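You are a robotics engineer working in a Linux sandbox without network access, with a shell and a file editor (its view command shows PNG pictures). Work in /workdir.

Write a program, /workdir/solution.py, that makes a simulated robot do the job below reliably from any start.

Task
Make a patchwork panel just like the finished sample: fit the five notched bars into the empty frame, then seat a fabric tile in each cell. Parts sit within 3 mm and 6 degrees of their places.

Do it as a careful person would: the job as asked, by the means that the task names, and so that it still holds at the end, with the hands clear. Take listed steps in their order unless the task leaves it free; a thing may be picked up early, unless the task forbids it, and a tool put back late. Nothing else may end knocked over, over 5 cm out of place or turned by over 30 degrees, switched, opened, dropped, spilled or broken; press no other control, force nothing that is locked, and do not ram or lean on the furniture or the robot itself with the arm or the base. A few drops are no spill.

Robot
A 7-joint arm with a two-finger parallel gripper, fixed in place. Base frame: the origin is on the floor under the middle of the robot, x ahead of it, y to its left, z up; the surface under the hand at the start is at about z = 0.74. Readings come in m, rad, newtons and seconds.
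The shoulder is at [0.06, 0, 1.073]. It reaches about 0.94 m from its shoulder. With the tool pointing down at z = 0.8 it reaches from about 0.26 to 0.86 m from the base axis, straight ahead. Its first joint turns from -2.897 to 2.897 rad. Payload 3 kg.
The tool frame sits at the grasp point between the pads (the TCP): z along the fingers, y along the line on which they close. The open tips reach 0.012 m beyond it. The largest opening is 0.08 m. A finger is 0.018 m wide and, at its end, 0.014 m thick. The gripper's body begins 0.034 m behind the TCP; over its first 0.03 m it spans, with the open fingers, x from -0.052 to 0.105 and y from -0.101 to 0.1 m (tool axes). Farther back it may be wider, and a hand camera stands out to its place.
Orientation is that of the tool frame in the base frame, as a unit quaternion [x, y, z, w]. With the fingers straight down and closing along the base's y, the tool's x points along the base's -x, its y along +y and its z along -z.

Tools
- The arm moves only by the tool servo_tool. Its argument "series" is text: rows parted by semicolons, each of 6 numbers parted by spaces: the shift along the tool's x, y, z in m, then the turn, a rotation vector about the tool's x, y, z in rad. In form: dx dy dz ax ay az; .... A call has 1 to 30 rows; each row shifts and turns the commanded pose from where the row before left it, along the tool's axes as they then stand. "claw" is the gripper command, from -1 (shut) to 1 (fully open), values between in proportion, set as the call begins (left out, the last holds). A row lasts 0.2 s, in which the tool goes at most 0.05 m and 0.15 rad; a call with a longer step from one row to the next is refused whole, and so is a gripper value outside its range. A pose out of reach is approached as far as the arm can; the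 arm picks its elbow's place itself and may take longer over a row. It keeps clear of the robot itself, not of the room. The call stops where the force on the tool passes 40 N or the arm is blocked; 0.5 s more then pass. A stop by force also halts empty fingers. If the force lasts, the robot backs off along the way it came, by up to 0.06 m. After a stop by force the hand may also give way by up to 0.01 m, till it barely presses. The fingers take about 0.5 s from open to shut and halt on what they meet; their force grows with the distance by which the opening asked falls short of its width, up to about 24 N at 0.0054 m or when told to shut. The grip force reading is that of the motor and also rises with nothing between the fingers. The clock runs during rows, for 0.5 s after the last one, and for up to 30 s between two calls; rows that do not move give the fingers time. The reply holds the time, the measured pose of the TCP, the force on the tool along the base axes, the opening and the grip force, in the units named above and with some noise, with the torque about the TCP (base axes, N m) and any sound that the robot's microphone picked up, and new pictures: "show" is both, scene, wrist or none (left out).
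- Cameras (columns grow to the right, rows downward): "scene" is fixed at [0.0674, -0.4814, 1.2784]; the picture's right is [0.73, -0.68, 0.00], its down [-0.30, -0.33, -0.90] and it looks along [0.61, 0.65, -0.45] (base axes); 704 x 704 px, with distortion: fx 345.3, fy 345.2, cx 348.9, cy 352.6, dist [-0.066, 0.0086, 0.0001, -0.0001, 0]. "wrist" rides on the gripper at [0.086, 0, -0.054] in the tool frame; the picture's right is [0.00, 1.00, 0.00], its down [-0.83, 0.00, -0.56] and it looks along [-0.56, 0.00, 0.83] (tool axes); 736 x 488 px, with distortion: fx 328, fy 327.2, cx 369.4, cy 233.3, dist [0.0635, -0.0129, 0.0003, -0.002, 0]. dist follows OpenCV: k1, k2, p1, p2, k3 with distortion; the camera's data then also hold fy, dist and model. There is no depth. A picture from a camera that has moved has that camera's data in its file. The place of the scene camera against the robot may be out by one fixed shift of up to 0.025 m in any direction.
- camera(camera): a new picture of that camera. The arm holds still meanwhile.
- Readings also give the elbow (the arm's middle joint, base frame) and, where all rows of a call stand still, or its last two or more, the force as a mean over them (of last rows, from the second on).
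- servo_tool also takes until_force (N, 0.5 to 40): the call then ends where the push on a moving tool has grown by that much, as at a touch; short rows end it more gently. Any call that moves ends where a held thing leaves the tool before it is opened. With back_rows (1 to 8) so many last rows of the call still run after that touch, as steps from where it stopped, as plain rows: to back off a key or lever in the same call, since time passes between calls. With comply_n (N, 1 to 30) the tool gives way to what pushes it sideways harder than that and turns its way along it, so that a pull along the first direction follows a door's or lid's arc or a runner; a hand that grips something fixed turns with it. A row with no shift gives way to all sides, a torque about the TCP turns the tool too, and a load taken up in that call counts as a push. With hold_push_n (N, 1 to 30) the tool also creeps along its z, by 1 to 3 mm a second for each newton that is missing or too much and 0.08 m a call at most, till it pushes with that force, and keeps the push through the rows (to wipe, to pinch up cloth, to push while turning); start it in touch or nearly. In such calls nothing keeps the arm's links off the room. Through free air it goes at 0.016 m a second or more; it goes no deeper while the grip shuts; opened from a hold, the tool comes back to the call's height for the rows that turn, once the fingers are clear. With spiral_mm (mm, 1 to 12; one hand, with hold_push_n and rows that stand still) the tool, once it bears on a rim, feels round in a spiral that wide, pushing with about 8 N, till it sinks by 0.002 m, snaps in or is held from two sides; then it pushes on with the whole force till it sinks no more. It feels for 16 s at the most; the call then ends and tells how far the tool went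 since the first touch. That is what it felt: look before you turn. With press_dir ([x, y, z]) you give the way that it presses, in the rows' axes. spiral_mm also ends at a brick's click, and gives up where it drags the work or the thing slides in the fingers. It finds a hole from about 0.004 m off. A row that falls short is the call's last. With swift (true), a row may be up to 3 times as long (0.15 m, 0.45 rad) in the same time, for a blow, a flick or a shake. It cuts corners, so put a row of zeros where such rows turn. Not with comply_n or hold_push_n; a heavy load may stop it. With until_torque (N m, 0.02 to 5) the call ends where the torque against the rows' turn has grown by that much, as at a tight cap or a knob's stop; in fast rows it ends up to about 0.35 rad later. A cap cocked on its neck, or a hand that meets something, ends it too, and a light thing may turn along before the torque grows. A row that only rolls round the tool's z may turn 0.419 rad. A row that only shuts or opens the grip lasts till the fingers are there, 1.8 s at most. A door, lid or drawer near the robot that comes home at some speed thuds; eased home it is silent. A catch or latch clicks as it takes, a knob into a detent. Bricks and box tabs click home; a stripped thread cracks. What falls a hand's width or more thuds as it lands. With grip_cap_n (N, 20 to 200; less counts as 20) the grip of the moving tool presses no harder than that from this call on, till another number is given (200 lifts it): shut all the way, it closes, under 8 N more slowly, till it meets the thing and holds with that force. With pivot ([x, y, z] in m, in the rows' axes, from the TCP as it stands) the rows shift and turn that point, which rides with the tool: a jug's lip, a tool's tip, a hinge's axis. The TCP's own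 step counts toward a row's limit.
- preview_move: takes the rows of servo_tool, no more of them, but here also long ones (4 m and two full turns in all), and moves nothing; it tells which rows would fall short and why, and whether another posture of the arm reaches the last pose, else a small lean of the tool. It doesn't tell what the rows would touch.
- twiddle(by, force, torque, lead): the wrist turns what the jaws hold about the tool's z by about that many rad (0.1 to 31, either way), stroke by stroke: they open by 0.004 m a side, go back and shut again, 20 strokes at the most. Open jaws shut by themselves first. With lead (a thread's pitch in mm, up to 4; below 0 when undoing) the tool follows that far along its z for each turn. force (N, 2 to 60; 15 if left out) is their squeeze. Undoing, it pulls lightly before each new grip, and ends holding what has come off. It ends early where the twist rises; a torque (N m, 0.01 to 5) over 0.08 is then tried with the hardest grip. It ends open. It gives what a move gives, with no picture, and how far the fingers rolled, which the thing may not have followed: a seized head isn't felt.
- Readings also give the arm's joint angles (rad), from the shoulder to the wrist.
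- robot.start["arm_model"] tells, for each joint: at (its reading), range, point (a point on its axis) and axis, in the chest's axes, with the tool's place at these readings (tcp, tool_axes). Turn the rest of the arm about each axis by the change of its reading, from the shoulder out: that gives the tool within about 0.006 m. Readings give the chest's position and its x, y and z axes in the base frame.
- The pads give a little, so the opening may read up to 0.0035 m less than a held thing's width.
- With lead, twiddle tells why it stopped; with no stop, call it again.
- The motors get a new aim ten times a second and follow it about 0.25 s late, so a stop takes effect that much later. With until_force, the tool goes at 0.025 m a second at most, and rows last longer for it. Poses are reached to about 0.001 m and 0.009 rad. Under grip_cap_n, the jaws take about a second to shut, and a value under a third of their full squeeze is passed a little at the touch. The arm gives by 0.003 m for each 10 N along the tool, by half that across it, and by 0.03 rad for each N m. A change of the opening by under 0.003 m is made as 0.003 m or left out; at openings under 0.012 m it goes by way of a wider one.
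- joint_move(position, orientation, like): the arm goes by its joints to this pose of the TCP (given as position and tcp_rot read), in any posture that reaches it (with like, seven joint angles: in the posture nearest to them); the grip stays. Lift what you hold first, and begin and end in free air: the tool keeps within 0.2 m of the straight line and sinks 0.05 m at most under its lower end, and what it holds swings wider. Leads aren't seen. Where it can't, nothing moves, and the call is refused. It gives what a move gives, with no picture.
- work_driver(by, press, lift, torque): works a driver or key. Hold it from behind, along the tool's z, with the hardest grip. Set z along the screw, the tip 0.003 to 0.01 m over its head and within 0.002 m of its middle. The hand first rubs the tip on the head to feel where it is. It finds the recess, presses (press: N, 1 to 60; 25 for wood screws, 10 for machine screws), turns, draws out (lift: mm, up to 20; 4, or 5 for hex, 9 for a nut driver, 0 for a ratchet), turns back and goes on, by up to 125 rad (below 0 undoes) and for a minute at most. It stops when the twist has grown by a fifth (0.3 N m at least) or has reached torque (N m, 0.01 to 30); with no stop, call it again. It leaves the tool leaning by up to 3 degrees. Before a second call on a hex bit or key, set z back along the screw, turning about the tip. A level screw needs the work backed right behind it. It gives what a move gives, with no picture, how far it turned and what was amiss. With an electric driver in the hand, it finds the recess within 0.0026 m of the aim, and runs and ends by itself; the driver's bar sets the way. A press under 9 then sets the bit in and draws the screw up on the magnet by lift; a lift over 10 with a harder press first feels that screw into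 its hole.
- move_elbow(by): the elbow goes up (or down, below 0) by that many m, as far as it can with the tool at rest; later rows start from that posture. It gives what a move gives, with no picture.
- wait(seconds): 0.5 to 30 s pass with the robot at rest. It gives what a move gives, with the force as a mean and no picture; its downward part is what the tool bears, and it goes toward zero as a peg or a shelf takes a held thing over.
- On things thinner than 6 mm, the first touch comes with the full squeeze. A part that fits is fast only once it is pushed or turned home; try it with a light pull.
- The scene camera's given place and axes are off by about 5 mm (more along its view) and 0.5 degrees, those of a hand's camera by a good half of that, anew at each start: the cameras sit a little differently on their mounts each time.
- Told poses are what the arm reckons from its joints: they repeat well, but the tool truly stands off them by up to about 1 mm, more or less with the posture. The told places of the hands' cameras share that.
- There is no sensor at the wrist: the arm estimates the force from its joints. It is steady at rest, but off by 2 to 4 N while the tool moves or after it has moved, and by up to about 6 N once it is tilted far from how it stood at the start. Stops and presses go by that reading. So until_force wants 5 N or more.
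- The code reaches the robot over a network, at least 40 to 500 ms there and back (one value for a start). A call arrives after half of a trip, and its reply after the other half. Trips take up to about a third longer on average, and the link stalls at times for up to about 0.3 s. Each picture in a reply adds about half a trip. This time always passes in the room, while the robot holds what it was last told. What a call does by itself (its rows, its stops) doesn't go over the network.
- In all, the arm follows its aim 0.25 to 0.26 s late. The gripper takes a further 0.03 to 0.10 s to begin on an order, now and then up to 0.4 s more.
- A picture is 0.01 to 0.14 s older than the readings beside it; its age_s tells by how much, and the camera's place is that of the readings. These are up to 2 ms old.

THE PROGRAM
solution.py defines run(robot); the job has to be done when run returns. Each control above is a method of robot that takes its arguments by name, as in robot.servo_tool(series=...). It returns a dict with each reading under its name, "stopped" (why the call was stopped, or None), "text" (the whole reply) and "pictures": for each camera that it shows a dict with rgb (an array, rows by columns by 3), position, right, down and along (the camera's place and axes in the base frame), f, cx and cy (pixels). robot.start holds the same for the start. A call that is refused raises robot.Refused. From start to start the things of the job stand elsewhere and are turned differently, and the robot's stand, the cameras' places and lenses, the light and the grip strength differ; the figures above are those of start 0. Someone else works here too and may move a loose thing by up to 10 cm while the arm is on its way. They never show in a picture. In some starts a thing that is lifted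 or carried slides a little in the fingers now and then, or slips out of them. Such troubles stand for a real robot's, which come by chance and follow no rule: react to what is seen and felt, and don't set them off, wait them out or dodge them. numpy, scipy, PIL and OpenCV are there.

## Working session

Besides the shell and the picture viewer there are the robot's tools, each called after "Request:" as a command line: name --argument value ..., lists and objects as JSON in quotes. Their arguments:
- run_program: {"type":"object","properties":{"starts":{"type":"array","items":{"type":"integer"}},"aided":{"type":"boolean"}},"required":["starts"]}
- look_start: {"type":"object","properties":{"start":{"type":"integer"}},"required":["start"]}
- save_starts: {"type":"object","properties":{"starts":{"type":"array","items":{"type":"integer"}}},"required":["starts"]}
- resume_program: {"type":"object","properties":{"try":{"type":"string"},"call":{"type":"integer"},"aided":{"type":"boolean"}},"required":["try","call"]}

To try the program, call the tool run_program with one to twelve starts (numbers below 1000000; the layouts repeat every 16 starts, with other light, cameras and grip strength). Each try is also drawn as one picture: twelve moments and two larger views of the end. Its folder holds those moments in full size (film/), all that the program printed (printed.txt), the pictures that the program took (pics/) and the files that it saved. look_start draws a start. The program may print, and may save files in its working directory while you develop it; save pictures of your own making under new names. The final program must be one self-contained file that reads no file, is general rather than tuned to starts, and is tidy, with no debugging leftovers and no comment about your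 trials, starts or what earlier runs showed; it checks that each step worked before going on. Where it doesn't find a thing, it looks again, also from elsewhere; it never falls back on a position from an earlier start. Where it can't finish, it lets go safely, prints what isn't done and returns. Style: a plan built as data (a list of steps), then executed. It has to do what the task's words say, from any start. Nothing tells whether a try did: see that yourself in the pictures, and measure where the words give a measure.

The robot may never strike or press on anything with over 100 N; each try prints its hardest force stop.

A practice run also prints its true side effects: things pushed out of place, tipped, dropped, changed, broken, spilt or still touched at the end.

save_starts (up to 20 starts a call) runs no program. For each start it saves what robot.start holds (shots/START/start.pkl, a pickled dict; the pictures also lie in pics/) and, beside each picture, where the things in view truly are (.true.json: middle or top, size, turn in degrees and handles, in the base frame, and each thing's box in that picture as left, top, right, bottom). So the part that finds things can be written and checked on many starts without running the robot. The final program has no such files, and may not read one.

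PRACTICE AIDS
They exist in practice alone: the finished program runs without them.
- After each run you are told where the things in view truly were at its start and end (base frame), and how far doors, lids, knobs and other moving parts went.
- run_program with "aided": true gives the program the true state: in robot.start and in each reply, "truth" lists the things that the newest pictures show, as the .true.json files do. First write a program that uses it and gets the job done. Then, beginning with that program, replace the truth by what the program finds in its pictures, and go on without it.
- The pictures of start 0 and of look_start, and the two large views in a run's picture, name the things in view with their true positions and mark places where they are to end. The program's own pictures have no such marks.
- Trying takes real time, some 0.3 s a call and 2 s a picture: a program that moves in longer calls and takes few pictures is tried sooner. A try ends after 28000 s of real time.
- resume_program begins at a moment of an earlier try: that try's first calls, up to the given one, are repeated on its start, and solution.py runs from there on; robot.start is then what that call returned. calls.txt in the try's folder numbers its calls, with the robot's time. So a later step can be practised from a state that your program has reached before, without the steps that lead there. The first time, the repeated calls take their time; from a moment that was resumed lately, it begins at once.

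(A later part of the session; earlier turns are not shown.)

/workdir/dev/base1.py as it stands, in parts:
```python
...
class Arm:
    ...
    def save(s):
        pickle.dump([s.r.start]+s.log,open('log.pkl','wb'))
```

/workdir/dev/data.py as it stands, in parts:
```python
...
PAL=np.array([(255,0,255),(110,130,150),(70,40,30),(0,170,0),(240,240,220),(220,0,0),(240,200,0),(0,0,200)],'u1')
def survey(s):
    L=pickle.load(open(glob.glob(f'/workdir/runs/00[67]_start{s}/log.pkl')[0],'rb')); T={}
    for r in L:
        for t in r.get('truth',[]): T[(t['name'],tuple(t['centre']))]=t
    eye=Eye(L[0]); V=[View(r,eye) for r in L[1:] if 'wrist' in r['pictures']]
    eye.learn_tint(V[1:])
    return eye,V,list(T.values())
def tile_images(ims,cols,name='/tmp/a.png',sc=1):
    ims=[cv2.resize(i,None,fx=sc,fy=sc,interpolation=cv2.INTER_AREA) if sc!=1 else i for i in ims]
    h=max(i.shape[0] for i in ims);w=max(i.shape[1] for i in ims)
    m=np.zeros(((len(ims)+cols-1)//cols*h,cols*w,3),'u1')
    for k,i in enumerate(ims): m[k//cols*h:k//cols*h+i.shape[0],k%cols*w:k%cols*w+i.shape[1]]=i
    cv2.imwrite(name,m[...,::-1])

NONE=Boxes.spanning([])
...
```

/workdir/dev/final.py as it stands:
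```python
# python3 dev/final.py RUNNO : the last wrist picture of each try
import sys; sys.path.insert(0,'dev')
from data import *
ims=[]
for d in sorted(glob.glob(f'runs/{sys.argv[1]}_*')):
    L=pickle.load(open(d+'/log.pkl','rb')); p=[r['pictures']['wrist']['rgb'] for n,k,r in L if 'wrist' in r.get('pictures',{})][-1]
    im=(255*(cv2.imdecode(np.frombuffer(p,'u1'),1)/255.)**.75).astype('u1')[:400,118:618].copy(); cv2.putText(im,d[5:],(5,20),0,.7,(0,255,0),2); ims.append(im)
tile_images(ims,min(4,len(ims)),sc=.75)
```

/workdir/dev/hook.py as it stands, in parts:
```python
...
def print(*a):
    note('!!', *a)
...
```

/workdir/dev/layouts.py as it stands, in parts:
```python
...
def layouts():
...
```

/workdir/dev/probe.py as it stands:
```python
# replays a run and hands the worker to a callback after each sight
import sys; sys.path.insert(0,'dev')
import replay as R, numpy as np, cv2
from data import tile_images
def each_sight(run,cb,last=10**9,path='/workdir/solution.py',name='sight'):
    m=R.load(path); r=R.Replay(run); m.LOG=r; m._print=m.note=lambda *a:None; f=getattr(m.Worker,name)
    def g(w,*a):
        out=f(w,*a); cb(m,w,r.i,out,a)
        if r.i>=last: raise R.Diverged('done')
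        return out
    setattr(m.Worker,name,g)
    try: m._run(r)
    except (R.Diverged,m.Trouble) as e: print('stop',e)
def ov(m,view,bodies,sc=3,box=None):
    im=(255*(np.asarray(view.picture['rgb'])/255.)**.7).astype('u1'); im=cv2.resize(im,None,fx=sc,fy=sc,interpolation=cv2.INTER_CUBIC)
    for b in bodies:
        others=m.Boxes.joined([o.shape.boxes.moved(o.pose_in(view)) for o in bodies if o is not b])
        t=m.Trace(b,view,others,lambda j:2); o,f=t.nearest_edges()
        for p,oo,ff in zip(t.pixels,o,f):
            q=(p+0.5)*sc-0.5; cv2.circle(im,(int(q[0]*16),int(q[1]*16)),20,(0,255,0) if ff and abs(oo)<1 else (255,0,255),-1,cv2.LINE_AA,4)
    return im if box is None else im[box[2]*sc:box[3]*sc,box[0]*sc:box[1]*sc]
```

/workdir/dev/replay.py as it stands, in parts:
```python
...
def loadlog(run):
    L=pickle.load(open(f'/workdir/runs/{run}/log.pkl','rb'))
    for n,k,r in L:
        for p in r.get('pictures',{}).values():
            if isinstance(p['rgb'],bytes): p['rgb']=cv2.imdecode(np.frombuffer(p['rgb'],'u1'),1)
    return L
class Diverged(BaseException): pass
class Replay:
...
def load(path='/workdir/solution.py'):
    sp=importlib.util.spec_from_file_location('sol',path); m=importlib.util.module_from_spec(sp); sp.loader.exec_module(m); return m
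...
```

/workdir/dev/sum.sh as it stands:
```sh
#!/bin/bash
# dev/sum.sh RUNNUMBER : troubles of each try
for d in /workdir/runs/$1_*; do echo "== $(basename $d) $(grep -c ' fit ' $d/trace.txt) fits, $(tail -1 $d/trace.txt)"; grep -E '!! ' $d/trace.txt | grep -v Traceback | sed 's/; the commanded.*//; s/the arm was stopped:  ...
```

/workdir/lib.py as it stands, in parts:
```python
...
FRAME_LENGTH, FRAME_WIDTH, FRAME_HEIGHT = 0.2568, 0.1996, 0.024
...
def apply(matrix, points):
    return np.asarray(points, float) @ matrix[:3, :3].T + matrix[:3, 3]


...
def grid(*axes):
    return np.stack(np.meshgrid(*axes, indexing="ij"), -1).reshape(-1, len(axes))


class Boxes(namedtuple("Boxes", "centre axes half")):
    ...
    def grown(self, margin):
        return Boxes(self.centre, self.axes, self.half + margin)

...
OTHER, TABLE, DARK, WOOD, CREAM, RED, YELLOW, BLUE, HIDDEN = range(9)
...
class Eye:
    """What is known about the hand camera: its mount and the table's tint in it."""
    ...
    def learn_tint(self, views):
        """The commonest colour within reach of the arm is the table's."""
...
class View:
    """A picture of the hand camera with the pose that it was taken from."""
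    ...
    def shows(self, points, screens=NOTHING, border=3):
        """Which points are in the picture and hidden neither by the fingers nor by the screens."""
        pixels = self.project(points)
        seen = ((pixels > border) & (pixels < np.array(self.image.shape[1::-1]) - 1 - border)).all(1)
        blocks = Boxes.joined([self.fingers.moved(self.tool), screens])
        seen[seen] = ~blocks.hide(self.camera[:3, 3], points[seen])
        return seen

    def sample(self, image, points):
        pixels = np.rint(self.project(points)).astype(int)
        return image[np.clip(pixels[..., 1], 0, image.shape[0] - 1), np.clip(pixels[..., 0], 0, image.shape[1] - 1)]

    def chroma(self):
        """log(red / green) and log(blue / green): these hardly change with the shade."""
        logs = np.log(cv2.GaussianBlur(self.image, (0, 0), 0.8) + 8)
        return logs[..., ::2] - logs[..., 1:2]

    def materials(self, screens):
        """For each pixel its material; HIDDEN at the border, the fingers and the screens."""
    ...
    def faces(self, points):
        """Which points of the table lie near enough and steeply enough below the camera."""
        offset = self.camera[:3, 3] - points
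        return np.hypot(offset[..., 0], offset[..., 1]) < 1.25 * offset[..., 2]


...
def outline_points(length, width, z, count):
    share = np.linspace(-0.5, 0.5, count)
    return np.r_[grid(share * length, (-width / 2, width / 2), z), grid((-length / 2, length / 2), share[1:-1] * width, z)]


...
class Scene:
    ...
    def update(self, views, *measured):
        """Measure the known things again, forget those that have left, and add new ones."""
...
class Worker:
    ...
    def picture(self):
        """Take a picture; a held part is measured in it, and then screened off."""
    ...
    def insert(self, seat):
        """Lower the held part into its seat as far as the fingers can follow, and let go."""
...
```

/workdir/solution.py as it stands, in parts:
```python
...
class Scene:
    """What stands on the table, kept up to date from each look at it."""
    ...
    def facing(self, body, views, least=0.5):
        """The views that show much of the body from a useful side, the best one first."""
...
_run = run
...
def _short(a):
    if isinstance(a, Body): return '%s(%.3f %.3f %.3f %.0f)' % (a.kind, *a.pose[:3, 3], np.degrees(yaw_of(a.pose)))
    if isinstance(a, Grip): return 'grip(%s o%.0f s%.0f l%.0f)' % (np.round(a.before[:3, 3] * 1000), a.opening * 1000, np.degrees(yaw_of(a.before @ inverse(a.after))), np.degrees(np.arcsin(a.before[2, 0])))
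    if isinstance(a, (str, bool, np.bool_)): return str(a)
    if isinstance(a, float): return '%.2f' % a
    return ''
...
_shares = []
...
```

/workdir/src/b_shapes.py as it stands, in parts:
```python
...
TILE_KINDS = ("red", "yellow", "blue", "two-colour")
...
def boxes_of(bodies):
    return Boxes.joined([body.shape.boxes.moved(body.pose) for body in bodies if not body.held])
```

View /tmp/a.png

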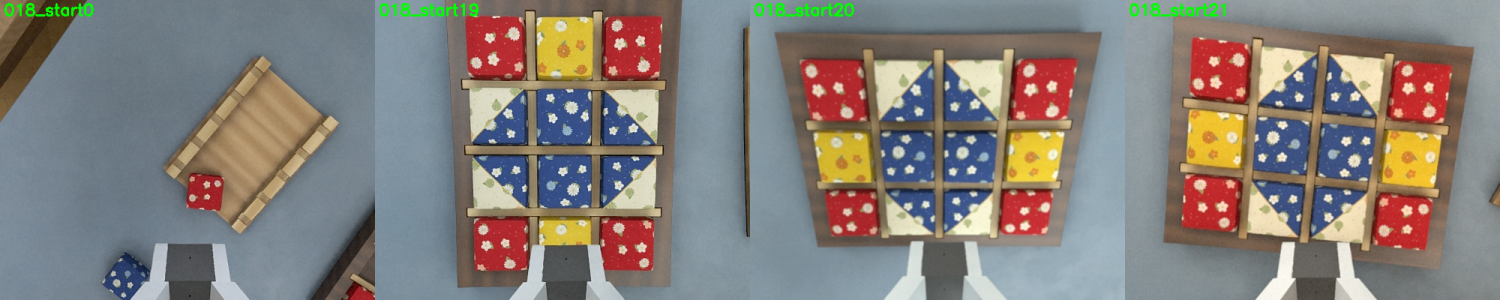

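Request:
run_program --starts '[23,24,26,27,28,30,31,33]'

```text
start 23: the program ran to its end; ended at 710 s after 410 calls; force stops 0; side effects: panel bar3 is still touched; picture: runs/019_start23/film.png
truly, at the start (base frame, m): empty panel frame middle [0.634, 0.091, 0.752], turned 90.0 degrees; long lattice bar middle [0.809, 0.472, 0.747], turned 91.0 degrees; long lattice bar middle [0.697, 0.436, 0.762], turned -115.0 degrees; short lattice bar middle [0.661, 0.453, 0.762], turned -115.0 degrees; short lattice bar middle [0.624, 0.469, 0.762], turned -115.0 degrees; short lattice bar middle [0.588, 0.486, 0.762], turned -115.0 degrees; red fabric tile middle [0.434, 0.013, 0.752], turned 178.0 degrees; two-colour fabric tile middle [0.675, -0.108, 0.752], turned 164.0 degrees; two-colour fabric tile middle [0.438, 0.145, 0.752], turned 90.0 degrees; red fabric tile middle [0.789, -0.083, 0.752], turned 17.0 degrees; yellow fabric tile middle [0.316, 0.315, 0.752], turned -99.0 degrees; blue fabric tile middle [0.571, -0.128, 0.752], turned -28.0 degrees; blue fabric tile middle [0.87, 0.256, 0.752], turned 103.0 degrees; yellow fabric tile middle [0.601, -0.242, 0.752], turned 26.0 degrees; red fabric tile middle [0.343, -0.202, 0.752], turned -144.0 degrees; two-colour fabric tile middle [0.46, -0.255, 0.752], turned 41.0 degrees
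truly, at the end (base frame, m): empty panel frame middle [0.635, 0.092, 0.752], turned 90.0 degrees; long lattice bar middle [0.664, 0.092, 0.757], turned 90.0 degrees; long lattice bar middle [0.606, 0.092, 0.757], turned -90.0 degrees; short lattice bar middle [0.661, 0.453, 0.762], turned -115.0 degrees; short lattice bar middle [0.635, 0.148, 0.773], turned 0.0 degrees; short lattice bar middle [0.635, 0.149, 0.757], turned -180.0 degrees; red fabric tile middle [0.434, 0.013, 0.752], turned 178.0 degrees; two-colour fabric tile middle [0.438, 0.145, 0.752], turned 90.0 degrees; yellow fabric tile middle [0.316, 0.315, 0.752], turned -99.0 degrees; blue fabric tile middle [0.571, -0.128, 0.752], turned -28.0 degrees; blue fabric tile middle [0.87, 0.256, 0.752], turned 103.0 degrees; yellow fabric tile middle [0.601, -0.242, 0.752], turned 26.0 degrees; red fabric tile middle [0.343, -0.202, 0.752], turned -144.0 degrees; two-colour fabric tile middle [0.46, -0.255, 0.752], turned 41.0 degrees; red fabric tile middle [0.408, 0.271, 0.752], turned -2.0 degrees; lattice bar rest middle [0.661, 0.453, 0.75], turned -115.0 degrees
79, in persist
    raise Trouble(f"gave up on: {name}")
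<run_path>.Trouble: gave up on: short bar 1

start 24: the program ran to its end; ended at 1215 s after 635 calls; force stops 0; side effects: none; picture: runs/019_start24/film.png
truly, at the start (base frame, m): empty panel frame middle [0.634, -0.057, 0.752], turned -91.0 degrees; long lattice bar middle [0.826, 0.26, 0.747], turned -89.0 degrees; long lattice bar middle [0.719, 0.207, 0.762], turned -88.0 degrees; short lattice bar middle [0.679, 0.205, 0.762], turned -88.0 degrees; short lattice bar middle [0.639, 0.203, 0.762], turned -88.0 degrees; short lattice bar middle [0.599, 0.202, 0.762], turned -88.0 degrees; red fabric tile middle [0.407, -0.39, 0.752], turned -41.0 degrees; two-colour fabric tile middle [0.77, -0.431, 0.752], turned 175.0 degrees; two-colour fabric tile middle [0.412, -0.109, 0.752], turned -96.0 degrees; red fabric tile middle [0.64, -0.323, 0.752], turned 104.0 degrees; yellow fabric tile middle [0.424, 0.171, 0.752], turned 70.0 degrees; blue fabric tile middle [0.898, -0.239, 0.752], turned 146.0 degrees; blue fabric tile middle [0.486, 0.349, 0.752], turned -106.0 degrees; yellow fabric tile middle [0.747, -0.277, 0.752], turned -158.0 degrees; red fabric tile middle [0.562, -0.385, 0.752], turned -23.0 degrees; two-colour fabric tile middle [0.385, -0.203, 0.752], turned -81.0 degrees
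truly, at the end (base frame, m): empty panel frame middle [0.634, -0.058, 0.752], turned -91.0 degrees; long lattice bar middle [0.663, -0.058, 0.757], turned -91.0 degrees; long lattice bar middle [0.606, -0.057, 0.757], turned -91.0 degrees; short lattice bar middle [0.633, -0.115, 0.757], turned -1.0 degrees; short lattice bar middle [0.635, -0.058, 0.757], turned -1.0 degrees; short lattice bar middle [0.636, -0.001, 0.757], turned -1.0 degrees; red fabric tile middle [0.693, 0.027, 0.762], turned -1.0 degrees; two-colour fabric tile middle [0.691, -0.088, 0.762], turned -91.0 degrees; two-colour fabric tile middle [0.692, -0.031, 0.762], turned -1.0 degrees; red fabric tile middle [0.689, -0.145, 0.762], turned 89.0 degrees; yellow fabric tile middle [0.637, 0.028, 0.762], turned 89.0 degrees; blue fabric tile middle [0.898, -0.239, 0.752], turned 146.0 degrees; blue fabric tile middle [0.633, -0.086, 0.762], turned -92.0 degrees; yellow fabric tile middle [0.747, -0.277, 0.752], turned -158.0 degrees; red fabric tile middle [0.575, -0.142, 0.762], turned -1.0 degrees; two-colour fabric tile middle [0.578, -0.028, 0.762], turned 89.0 degrees
  raise Trouble(f"gave up on: {name}")
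<run_path>.Trouble: gave up on: blue tile in row 2, column 2

start 26: the program ran to its end; ended at 136 s after 67 calls; force stops 0; side effects: none; picture: runs/019_start26/film.png
truly, at the start (base frame, m): empty panel frame middle [0.675, -0.016, 0.752], turned -175.0 degrees; long lattice bar middle [0.867, 0.307, 0.762], turned -100.0 degrees; long lattice bar middle [0.828, 0.314, 0.762], turned -100.0 degrees; short lattice bar middle [0.789, 0.321, 0.762], turned -100.0 degrees; short lattice bar middle [0.749, 0.328, 0.762], turned -100.0 degrees; short lattice bar middle [0.71, 0.335, 0.762], turned -100.0 degrees; red fabric tile middle [0.442, 0.104, 0.752], turned -161.0 degrees; two-colour fabric tile middle [0.348, -0.257, 0.752], turned 86.0 degrees; two-colour fabric tile middle [0.873, -0.251, 0.752], turned -29.0 degrees; red fabric tile middle [0.52, -0.232, 0.752], turned -160.0 degrees; yellow fabric tile middle [0.451, 0.324, 0.752], turned -159.0 degrees; blue fabric tile middle [0.624, -0.425, 0.752], turned -123.0 degrees; blue fabric tile middle [0.618, 0.519, 0.752], turned 30.0 degrees; yellow fabric tile middle [0.695, -0.187, 0.752], turned -5.0 degrees; red fabric tile middle [0.488, -0.392, 0.752], turned 127.0 degrees; two-colour fabric tile middle [0.777, -0.222, 0.752], turned 40.0 degrees
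truly, at the end (base frame, m): empty panel frame middle [0.675, -0.016, 0.752], turned -175.0 degrees; long lattice bar middle [0.867, 0.307, 0.762], turned -100.0 degrees; long lattice bar middle [0.677, -0.045, 0.757], turned -175.0 degrees; short lattice bar middle [0.789, 0.321, 0.762], turned -100.0 degrees; short lattice bar middle [0.749, 0.328, 0.762], turned -100.0 degrees; short lattice bar middle [0.71, 0.335, 0.762], turned -100.0 degrees; red fabric tile middle [0.442, 0.104, 0.752], turned -161.0 degrees; two-colour fabric tile middle [0.348, -0.257, 0.752], turned 86.0 degrees; two-colour fabric tile middle [0.873, -0.251, 0.752], turned -29.0 degrees; red fabric tile middle [0.52, -0.232, 0.752], turned -160.0 degrees; yellow fabric tile middle [0.451, 0.324, 0.752], turned -159.0 degrees; blue fabric tile middle [0.624, -0.425, 0.752], turned -123.0 degrees; blue fabric tile middle [0.618, 0.519, 0.752], turned 30.0 degrees; yellow fabric tile middle [0.695, -0.187, 0.752], turned -5.0 degrees; red fabric tile middle [0.488, -0.392, 0.752], turned 127.0 degrees; two-colour fabric tile middle [0.777, -0.222, 0.752], turned 40.0 degrees
379, in persist
    raise Trouble(f"gave up on: {name}")
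<run_path>.Trouble: gave up on: long bar 2

start 27: the program ran to its end; ended at 878 s after 508 calls; force stops 0; side effects: none; picture: runs/019_start27/film.png
truly, at the start (base frame, m): empty panel frame middle [0.673, 0.105, 0.752], turned 15.0 degrees; long lattice bar middle [0.849, 0.364, 0.747], turned -125.0 degrees; long lattice bar middle [0.433, 0.26, 0.747], turned 1.0 degrees; short lattice bar middle [0.691, 0.37, 0.762], turned -90.0 degrees; short lattice bar middle [0.651, 0.37, 0.762], turned -90.0 degrees; short lattice bar middle [0.611, 0.37, 0.762], turned -90.0 degrees; red fabric tile middle [0.438, -0.071, 0.752], turned -139.0 degrees; two-colour fabric tile middle [0.792, -0.215, 0.752], turned 97.0 degrees; two-colour fabric tile middle [0.699, -0.417, 0.752], turned 147.0 degrees; red fabric tile middle [0.713, -0.165, 0.752], turned 142.0 degrees; yellow fabric tile middle [0.448, 0.32, 0.752], turned -58.0 degrees; blue fabric tile middle [0.635, -0.143, 0.752], turned 5.0 degrees; blue fabric tile middle [0.417, 0.188, 0.752], turned 101.0 degrees; yellow fabric tile middle [0.444, -0.238, 0.752], turned 95.0 degrees; red fabric tile middle [0.598, -0.254, 0.752], turned -150.0 degrees; two-colour fabric tile middle [0.863, -0.304, 0.752], turned 0.0 degrees
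truly, at the end (base frame, m):

start 28: the program ran to its end; ended at 923 s after 533 calls; force stops 0; side effects: none; picture: runs/019_start28/film.png
truly, at the start (base frame, m): empty panel frame middle [0.477, 0.027, 0.752], turned 57.0 degrees; long lattice bar middle [0.765, 0.326, 0.762], turned -84.0 degrees; long lattice bar middle [0.725, 0.322, 0.762], turned -84.0 degrees; short lattice bar middle [0.686, 0.317, 0.762], turned -84.0 degrees; short lattice bar middle [0.646, 0.313, 0.762], turned -84.0 degrees; short lattice bar middle [0.606, 0.309, 0.762], turned -84.0 degrees; red fabric tile middle [0.685, -0.016, 0.752], turned 153.0 degrees; two-colour fabric tile middle [0.671, -0.352, 0.752], turned 85.0 degrees; two-colour fabric tile middle [0.484, -0.183, 0.752], turned 61.0 degrees; red fabric tile middle [0.763, -0.437, 0.752], turned 151.0 degrees; yellow fabric tile middle [0.469, 0.28, 0.752], turned 77.0 degrees; blue fabric tile middle [0.377, -0.205, 0.752], turned 122.0 degrees; blue fabric tile middle [0.57, 0.471, 0.752], turned -86.0 degrees; yellow fabric tile middle [0.864, -0.26, 0.752], turned -128.0 degrees; red fabric tile middle [0.776, -0.137, 0.752], turned 6.0 degrees; two-colour fabric tile middle [0.472, -0.335, 0.752], turned 48.0 degrees
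truly, at the end (base frame, m):

start 30: the program ran to its end; ended at 922 s after 520 calls; force stops 0; side effects: none; picture: runs/019_start30/film.png
truly, at the start (base frame, m): empty panel frame middle [0.724, -0.064, 0.752], turned -90.0 degrees; long lattice bar middle [0.723, 0.239, 0.762], turned -86.0 degrees; long lattice bar middle [0.684, 0.236, 0.762], turned -86.0 degrees; short lattice bar middle [0.644, 0.233, 0.762], turned -86.0 degrees; short lattice bar middle [0.604, 0.23, 0.762], turned -86.0 degrees; short lattice bar middle [0.564, 0.227, 0.762], turned -86.0 degrees; red fabric tile middle [0.678, -0.302, 0.752], turned 26.0 degrees; two-colour fabric tile middle [0.819, -0.346, 0.752], turned -100.0 degrees; two-colour fabric tile middle [0.669, -0.454, 0.752], turned -90.0 degrees; red fabric tile middle [0.402, -0.191, 0.752], turned -174.0 degrees; yellow fabric tile middle [0.614, 0.371, 0.752], turned -26.0 degrees; blue fabric tile middle [0.57, -0.367, 0.752], turned -172.0 degrees; blue fabric tile middle [0.908, 0.106, 0.752], turned 92.0 degrees; yellow fabric tile middle [0.572, -0.499, 0.752], turned -170.0 degrees; red fabric tile middle [0.504, -0.156, 0.752], turned -110.0 degrees; two-colour fabric tile middle [0.487, -0.251, 0.752], turned 72.0 degrees
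truly, at the end (base frame, m):

start 31: the program ran to its end; ended at 864 s after 536 calls; force stops 0; side effects: none; picture: runs/019_start31/film.png
truly, at the start (base frame, m): empty panel frame middle [0.739, 0.045, 0.752], turned -74.0 degrees; long lattice bar middle [0.597, 0.436, 0.747], turned -104.0 degrees; long lattice bar middle [0.577, 0.136, 0.747], turned 96.0 degrees; short lattice bar middle [0.842, 0.326, 0.762], turned -118.0 degrees; short lattice bar middle [0.806, 0.345, 0.762], turned -118.0 degrees; short lattice bar middle [0.771, 0.363, 0.762], turned -118.0 degrees; red fabric tile middle [0.557, -0.196, 0.752], turned 136.0 degrees; two-colour fabric tile middle [0.759, -0.162, 0.752], turned -101.0 degrees; two-colour fabric tile middle [0.412, -0.091, 0.752], turned 140.0 degrees; red fabric tile middle [0.548, -0.05, 0.752], turned -72.0 degrees; yellow fabric tile middle [0.396, 0.027, 0.752], turned 36.0 degrees; blue fabric tile middle [0.399, -0.232, 0.752], turned 79.0 degrees; blue fabric tile middle [0.508, 0.04, 0.752], turned 94.0 degrees; yellow fabric tile middle [0.721, -0.398, 0.752], turned -134.0 degrees; red fabric tile middle [0.603, -0.419, 0.752], turned -27.0 degrees; two-colour fabric tile middle [0.761, -0.296, 0.752], turned -12.0 degrees
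truly, at the end (base frame, m):

start 33: the program ran to its end; ended at 895 s after 491 calls; force stops 0; side effects: none; picture: runs/019_start33/film.png
truly, at the start (base frame, m): empty panel frame middle [0.634, 0.037, 0.752], turned -92.0 degrees; long lattice bar middle [0.795, 0.339, 0.751], turned -149.0 degrees; long lattice bar middle [0.675, 0.32, 0.762], turned -90.0 degrees; short lattice bar middle [0.635, 0.319, 0.762], turned -90.0 degrees; short lattice bar middle [0.595, 0.319, 0.762], turned -90.0 degrees; short lattice bar middle [0.555, 0.319, 0.762], turned -90.0 degrees; red fabric tile middle [0.494, -0.374, 0.752], turned 96.0 degrees; two-colour fabric tile middle [0.701, -0.305, 0.752], turned 151.0 degrees; two-colour fabric tile middle [0.571, -0.258, 0.752], turned -146.0 degrees; red fabric tile middle [0.901, -0.164, 0.752], turned -8.0 degrees; yellow fabric tile middle [0.591, 0.45, 0.752], turned 97.0 degrees; blue fabric tile middle [0.474, -0.14, 0.752], turned 139.0 degrees; blue fabric tile middle [0.379, 0.241, 0.752], turned 96.0 degrees; yellow fabric tile middle [0.3, -0.135, 0.752], turned 95.0 degrees; red fabric tile middle [0.788, -0.108, 0.752], turned -13.0 degrees; two-colour fabric tile middle [0.723, -0.208, 0.752], turned 111.0 degrees
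truly, at the end (base frame, m):
```

```bash
cd /workdir && dev/sum.sh 019 8; python3 dev/final.py 019
```

```text
== 019_start23 7 fits,  410 END clock 709.9 cpu 27
 131 !! short bar 1: the part is not seated: it is 2 mm off in height
 198 !! short bar 1: the part does not go in
 273 !! short bar 1: the part does not go in
 341 !! short bar 1: the part does not go in
 410 !! short bar 1: the part does not go in
== 019_start24 29 fits,  635 END clock 1214.7 cpu 40
 224 !! two-colour tile in row 1, column 3: the part is not where it was
 247 !! two-colour tile in row 1, column 3: the part is not where it was
 342 !! two-colour tile in row 1, column 2: no such part is in sight
 363 !! two-colour tile in row 1, column 2: the part is not where it was
 385 !! two-colour tile in row 1, column 2: no such part is in sight
 406 !! two-colour tile in row 1, column 2: no such part is in sight
 450 !! two-colour tile in row 3, column 2: no such part is in sight
 471 !! two-colour tile in row 3, column 2: no such part is in sight
== 019_start26 6 fits,   67 END clock 136.4 cpu 19
  67 !! long bar 2: the part cannot be reached
  67 !! long bar 2: the part cannot be reached
  67 !! long bar 2: the part cannot be reached
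  67 !! long bar 2: the part cannot be reached
  67 !! long bar 2: the part cannot be reached
== 019_start27 19 fits,  508 END clock 877.9 cpu 27
 230 !! two-colour tile in row 1, column 3: the part is not where it was
 264 !! two-colour tile in row 3, column 3: stopped in row 11: the held thing left the tool
== 019_start28 19 fits,  533 END clock 922.4 cpu 20
 174 !! red tile in row 1, column 1: the fingers did not close on the part
 178 !! red tile in row 1, column 1: the part is not where it was
== 019_start30 17 fits,  520 END clock 921.9 cpu 27
== 019_start31 17 fits,  536 END clock 863.7 cpu 30
  17 !! finding the parts: the frame was not found
== 019_start33 18 fits,  491 END clock 894.5 cpu 23
 277 !! two-colour tile in row 3, column 2: no such part is in sight
```

```bash
cd /workdir && sed -n '/^ *10[0-9] fit short/,/^ *131 /p' runs/019_start23/trace.txt | cut -c1-170; grep -n "press\|rub" runs/019_start23/trace.txt | head -3; python3 - <<'E'
import sys; sys.path.insert(0,'dev')
from data import *
L=loadlog('019_start23')
for i in range(120,133): print(i,L[i][0],{k:v for k,v in L[i][1].items() if k!='series'},L[i][2]['position'],L[i][2]['force'],L[i][2]['gripper_width'],L[i][2]['stopped'])
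E
grep -E "update|!!" runs/019_start24/trace.txt | cut -c1-220 | head -40
```

```text
 102 fit short
 102  pick short(0.588 0.485 0.755 65) grip([-5.  0. 15.] o24 s0 l0)
 112   measure_held -> 0.93 w7.3 [0.1 0.3 1.1 | -0 5 -2]
 112  insert
 114   sight -> 0.99 0.78 [-1.8 0.1 37.3 | 2 9 3] hand [-0.1 -0.0 0.1 | 0 -2 -1] F[-1.3, 0.2, 0.5]
 116   sight -> 1.00 0.64 [-0.6 -0.1 17.8 | -2 -11 1] hand [-0.1 0.0 0.5 | -0 -9 -1] F[-0.3, 0.7, 0.8]
 118   sight -> 1.00 0.60 [-0.4 -0.7 16.6 | 5 -8 -9] hand [-0.1 0.0 0.6 | -0 -10 -1] F[-0.2, 0.7, 0.7]
 120   sight -> 1.00 0.76 [2.0 0.1 17.3 | 2 1 4] hand [-0.1 0.0 0.6 | -0 -11 -1] F[-0.4, 0.5, 0.4]
 122   lower -> 0.8
 122   let_go 0.02
 125  press short(0.635 0.149 0.750 0)
 128   STOP stopped in row 11: touch [-1.2, 0.3, 1.9] 0.0
 129    STOP stopped in row 4: touch [-2.0, 0.6, 2.1] 0.0
 129   lower -> 6.9
 131 !! short bar 1: the part is not seated: it is 2 mm off in height
14:  54  press long(0.606 0.091 0.750 90)
31:  96  press long(0.664 0.092 0.750 -90)
45: 125  press short(0.635 0.149 0.750 0)
120 servo_tool {'show': 'wrist'} [0.6316, 0.1487, 0.7808] [-0.4, 0.5, 0.4] 0.0073 None
121 servo_tool {'until_force': 10} [0.6302, 0.1492, 0.7811] [0.1, 0.1, 0.7] 0.0073 None
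122 servo_tool {'until_force': 10} [0.6306, 0.1486, 0.7641] [-2.7, -0.1, 4.7] 0.0073 None
123 servo_tool {'claw': -0.5499999999999999} [0.6305, 0.1485, 0.7641] [-1.0, -0.2, 0.8] 0.0184 None
124 servo_tool {} [0.6295, 0.149, 0.7744] [-1.1, -0.3, -0.3] 0.0184 None
125 servo_tool {} [0.6297, 0.1486, 0.8248] [-0.5, -0.4, -0.4] 0.0184 None
126 servo_tool {'claw': -1.0} [0.6304, 0.1492, 0.825] [-0.9, 0.3, -0.4] 0.0 None
127 servo_tool {} [0.6328, 0.149, 0.7929] [-0.3, 0.0, -0.1] 0.0 None
128 servo_tool {'until_force': 9} [0.6327, 0.149, 0.7779] [-1.2, 0.3, 1.9] 0.0 stopped in row 11: the force on the tool changed by as much as was asked; the commanded pose now lies on the row's line, as far along as the tool got
129 servo_tool {'until_force': 9} [0.6327, 0.1491, 0.7779] [-2.0, 0.6, 2.1] 0.0 stopped in row 4: the force on the tool changed by as much as was asked; the commanded pose now lies on the row's line, as far along as the tool got
130 servo_tool {'hold_push_n': 8} [0.6332, 0.1484, 0.7778] [-3.7, -1.2, 11.7] 0.0 None
131 servo_tool {} [0.6346, 0.1492, 0.822] [-1.4, -0.3, 0.8] 0.0 None
132 servo_tool {} [0.6899, 0.1502, 0.9182] [-0.9, 0.7, 1.0] 0.0 None
  27  update gone new easel(0.821 -0.003 0.740 -8) frame(0.634 -0.058 0.740 -91) rack(0.678 0.205 0.740 -88) short(0.599 0.201 0.755 -88) short(0.639 0.203 0.755 -88) short(0.679 0.205 0.755 -88) long(0.718 0.206 0.755 -
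 224   update gone new two-colour(0.609 -0.484 0.740 135)
 224 !! two-colour tile in row 1, column 3: the part is not where it was
 244   update gone new two-colour(0.384 -0.203 0.740 100)
 247 !! two-colour tile in row 1, column 3: the part is not where it was
 268   update gone yellow(0.424 0.170 0.740 -20) new
 342 !! two-colour tile in row 1, column 2: no such part is in sight
 360   update gone new two-colour(0.385 -0.203 0.740 99) two-colour(0.412 -0.109 0.740 85)
 363 !! two-colour tile in row 1, column 2: the part is not where it was
 365   update gone two-colour(0.385 -0.203 0.740 99) new
 385 !! two-colour tile in row 1, column 2: no such part is in sight
 406   update gone new yellow(0.424 0.170 0.740 -20)
 406 !! two-colour tile in row 1, column 2: no such part is in sight
 425   update gone new two-colour(0.384 -0.203 0.740 99)
 450 !! two-colour tile in row 3, column 2: no such part is in sight
 471   update gone yellow(0.424 0.170 0.740 -20) new
 471 !! two-colour tile in row 3, column 2: no such part is in sight
 490   update gone new yellow(0.423 0.170 0.740 -20)
 490 !! two-colour tile in row 3, column 2: no such part is in sight
 508   update gone yellow(0.423 0.170 0.740 -20) new yellow(0.424 0.170 0.740 -20) two-colour(0.412 -0.109 0.740 85)
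 635 !! blue tile in row 2, column 2: the part cannot be reached
 635 !! blue tile in row 2, column 2: the part cannot be reached
 635 !! blue tile in row 2, column 2: the part cannot be reached
 635 !! blue tile in row 2, column 2: the part cannot be reached
 635 !! blue tile in row 2, column 2: the part cannot be reached
 635 !! Traceback (most recent call last):
```

```bash
cd /workdir && cat > dev/mat.py <<'E'
# python3 dev/mat.py RUN i j .. : pictures beside their material maps
import sys; sys.path.insert(0,'dev')
from data import *
L=loadlog(sys.argv[1]); eye=Eye(L[0][2]); V={i:View(r,eye) for i,(n,k,r) in enumerate(L) if i and 'wrist' in r.get('pictures',{})}
eye.learn_tint(list(V.values())[:8]); print(eye.tint); ims=[]
for a in sys.argv[2:]:
    i=max(k for k in V if k<=int(a)); im=np.array(V[i].picture['rgb']); cv2.putText(im,str(i),(5,20),0,.7,(0,255,0),2)
    ims+=[im,np.r_[PAL,[(0,0,0)]].astype('u1')[V[i].materials(NONE)]]
tile_images(ims,4,sc=.6)
E
python3 dev/mat.py 019_start24 224 247 363 268
```

```text
[-0.1344  0.0999]
```

View /tmp/a.png

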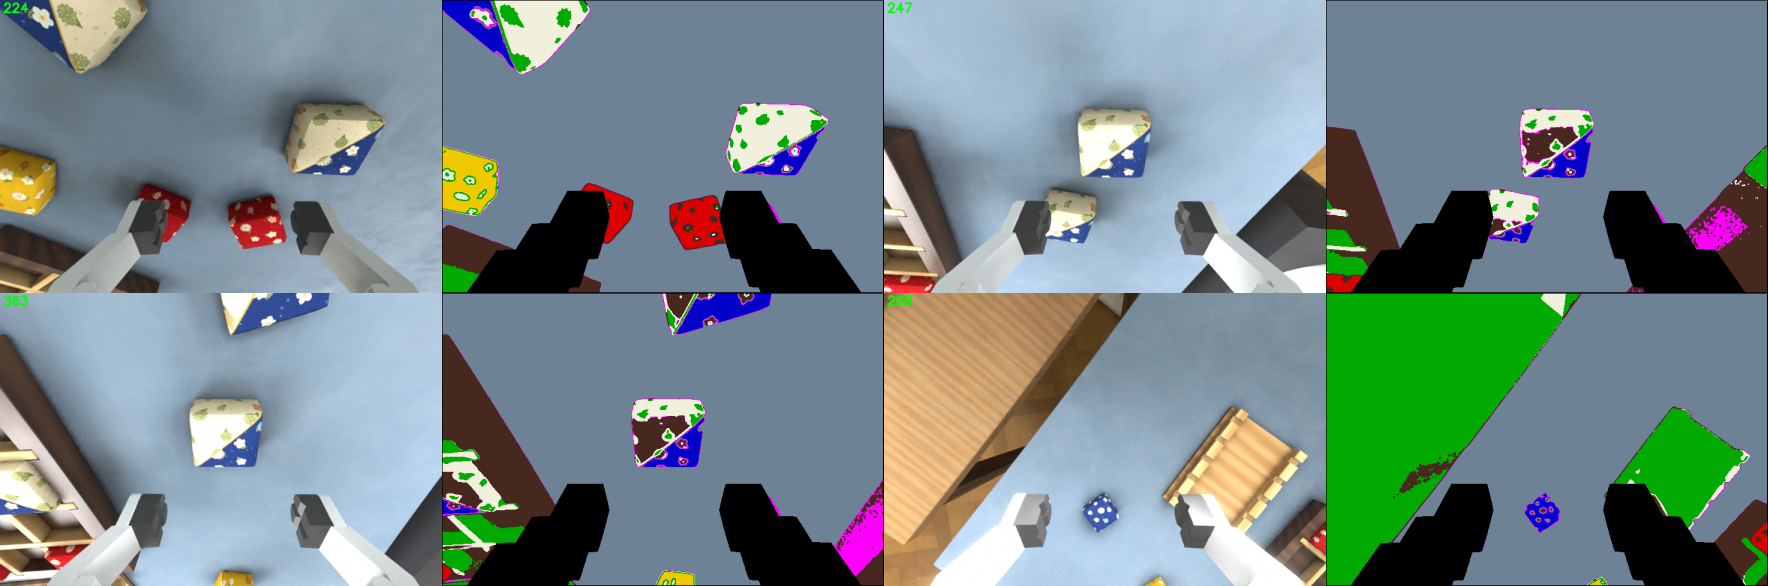

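```bash
cd /workdir && cat > dev/why.py <<'E'
# python3 dev/why.py RUN last : why bodies were not confirmed
import sys; sys.path.insert(0,'dev')
import replay as R, numpy as np
from probe import ov
from data import tile_images
run=sys.argv[1]; m=R.load(f'runs/{run}/solution.py'); r=R.Replay(run); m.LOG=r; m._print=m.note=lambda *a:None
f=m.Scene.confirm; ims=[]
def g(s,b,views):
    ok=f(s,b,views)
    if not ok:
        v=s.facing(b,views,0.9); print(r.i,m._short(b),len(views),len(v),m._shares[-1][0])
        im=ov(m,(v or views)[0],[b],sc=1); ims.append(im)
    if r.i>int(sys.argv[2]): raise R.Diverged('')
    return ok
m.Scene.confirm=g
try: m._run(r)
except (R.Diverged,m.Trouble): pass
tile_images(ims[:6],3,sc=.7)
E
python3 dev/why.py 019_start24 510; sed -n '/^ *16[0-9] fit red/,/^ *19[0-9] /p' runs/019_start28/trace.txt | cut -c1-200; head -8 runs/019_start31/trace.txt | cut -c1-150;  grep -E "update|!!" runs/019_start33/trace.txt | cut -c1-200 | tail -5
```

```text
268 yellow(0.424 0.170 0.740 -20) 8 2 0.9204545454545454
365 two-colour(0.385 -0.203 0.740 99) 1 1 0.9285714285714286
471 yellow(0.424 0.170 0.740 -20) 8 2 0.8977272727272727
508 yellow(0.423 0.170 0.740 -20) 8 2 0.9318181818181818
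 163 fit red
 163  pick red(0.349 0.344 0.740 -42) grip([ 0.  0. 20.] o64 s0 l0)
 174 !! red tile in row 1, column 1: the fingers did not close on the part
 174 recover
 175  take_stock
 175 fit red
 175  pick red(0.349 0.344 0.740 -42) grip([ 0.  0. 20.] o64 s0 l0)
 178   update gone new red(0.381 0.294 0.740 -47)
 178 !! red tile in row 1, column 1: the part is not where it was
 178 recover
 178  take_stock
 178 fit red
 178  pick red(0.381 0.294 0.740 -47) grip([ 0.  0. 20.] o64 s0 l0)
 190   measure_held -> 0.91 w47.2 [-0.5 -0.0 0.4 | 0 -10 -1]
   0 explore
   0  survey
  17 !! finding the parts: the frame was not found
  17 recover
  17  take_stock
  19   update gone new long(0.602 0.438 0.740 76) short(0.578 0.164 0.740 -85) red(0.430 0.231 0.740 -6)
  19   survey
  35   update gone new frame(0.738 0.050 0.740 -74) rack(0.848 0.325 0.740 62) short(0.849 0.328 0.755 62) short(0.813 0.347 0.755 62) short(0.779 0.3
  29  update gone new easel(0.791 0.083 0.740 -5) frame(0.634 0.038 0.740 -92) rack(0.635 0.319 0.740 -89) short(0.555 0.319 0.755 -90) short(0.594 0.317 0.755 -90) short(0.635 0.319 0.755 -90) long(0
 232   update gone two-colour(0.702 -0.305 0.740 -28) new
 277 !! two-colour tile in row 3, column 2: no such part is in sight
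 296   update gone new two-colour(0.702 -0.305 0.740 -28)
```

```bash
cd /workdir && cat > dev/colours.py <<'E'
import sys; sys.path.insert(0,'dev')
from layouts import *
rows=[]
kinds={'red':RED,'yellow':YELLOW,'blue':BLUE}
for d in sorted(glob.glob('runs/01[89]_*'))+sorted(glob.glob('runs/016_start[12]*')):
    run=d[5:]; L=loadlog(run); eye=Eye(L[0][2]); V=[View(r,eye) for i,(n,k,r) in enumerate(L[:30]) if i and 'wrist' in r.get('pictures',{})]
    eye.learn_tint(V[:8]); B=layouts()[int(run.split('start')[1])%16]; scr=boxes_of(B)
    sc=Scene(); sc.update(V[:8]); B=sc.bodies; scr=boxes_of(B).grown(-0.001)
    for v in V:
        ch=v.chroma()-eye.tint
        def add(label,P):
            P=P[v.shows(P,scr,8)&v.faces(P)]
            if len(P): rows.append(np.c_[np.full(len(P),label),v.sample(ch,P),v.sample(v.image,P),np.full(len(P),int(run.split('start')[1]))])
        for b in B:
            if b.kind in kinds: add(kinds[b.kind],apply(b.pose,grid(*[np.linspace(-.013,.013,5)]*2,[.025])))
            if b.kind=='two-colour':
                P=grid(*[np.linspace(-.015,.015,7)]*2,[.025]); add(CREAM,apply(b.pose,P[P[:,0]+P[:,1]<-.011]))
            if b.kind=='frame': add(DARK,apply(b.pose,outline_points(FRAME_LENGTH-.014,FRAME_WIDTH-.014,[.0245],12))); add(TABLE,apply(b.pose,outline_points(FRAME_LENGTH+.05,FRAME_WIDTH+.05,[.0005],12)))
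            if b.kind=='rack': add(WOOD,apply(b.pose,grid(np.linspace(-.04,.04,6),np.linspace(-.08,.08,9),[.0065])))
            if b.kind in TILE_KINDS: add(TABLE,apply(b.pose,outline_points(.075,.075,[.0005],3)))
A=np.concatenate(rows); np.save('dev/colours.npy',A)
E
python3 dev/colours.py; cat > dev/colplot.py <<'E'
import sys; sys.path.insert(0,'dev')
from data import *
A=np.load('dev/colours.npy'); ims=[]; P=PAL.copy(); P[CREAM]=(255,120,255); P[DARK]=(120,70,40)
for lo,hi in ((0,215),(215,245),(245,256)):
    im=np.full((560,520,3),255,'u1'); S=A[(A[:,3:6].max(1)>=lo)&(A[:,3:6].max(1)<hi)]; S=S[np.random.permutation(len(S))]
    f=lambda a,b:(int(130+a*260),int(130-b*260))
    for t in np.arange(-1.5,1.6,.25): cv2.line(im,f(t,-2),f(t,2),(0,0,0) if t==0 else (220,220,220)); cv2.line(im,f(-2,t),f(2,t),(0,0,0) if t==0 else (220,220,220))
    for r in S: cv2.circle(im,f(r[1],r[2]),1,tuple(map(int,P[int(r[0])])),-1)
    ims.append(im)
tile_images(ims,3)
for s in np.unique(A[:,6]): T=A[(A[:,6]==s)&(A[:,0]==TABLE)]; print(int(s),np.percentile(T[:,3:6],(50,99),axis=0).round().ravel(),end=' | ')
E
python3 dev/colplot.py
```

```text
0 [ 86.  99. 110. 120. 129. 140.] | 17 [ 96. 107. 116. 130. 141. 150.] | 19 [107. 128. 142. 144. 168. 184.] | 20 [103. 123. 133. 140. 164. 177.] | 21 [102. 111. 115. 149. 157. 160.] | 23 [107. 125. 139. 140. 159. 175.] | 24 [126. 144. 160. 177. 202. 224.] | 26 [ 98. 118. 139. 143. 172. 209.] | 27 [108. 133. 149. 145. 173. 192.] | 28 [ 94. 113. 126. 151. 146. 160.] | 29 [121. 132. 131. 164. 177. 174.] | 30 [100. 112. 119. 190. 162. 151.] | 31 [107. 126. 141. 208. 188. 190.] | 33 [105. 129. 147. 139. 166. 186.] | 
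```

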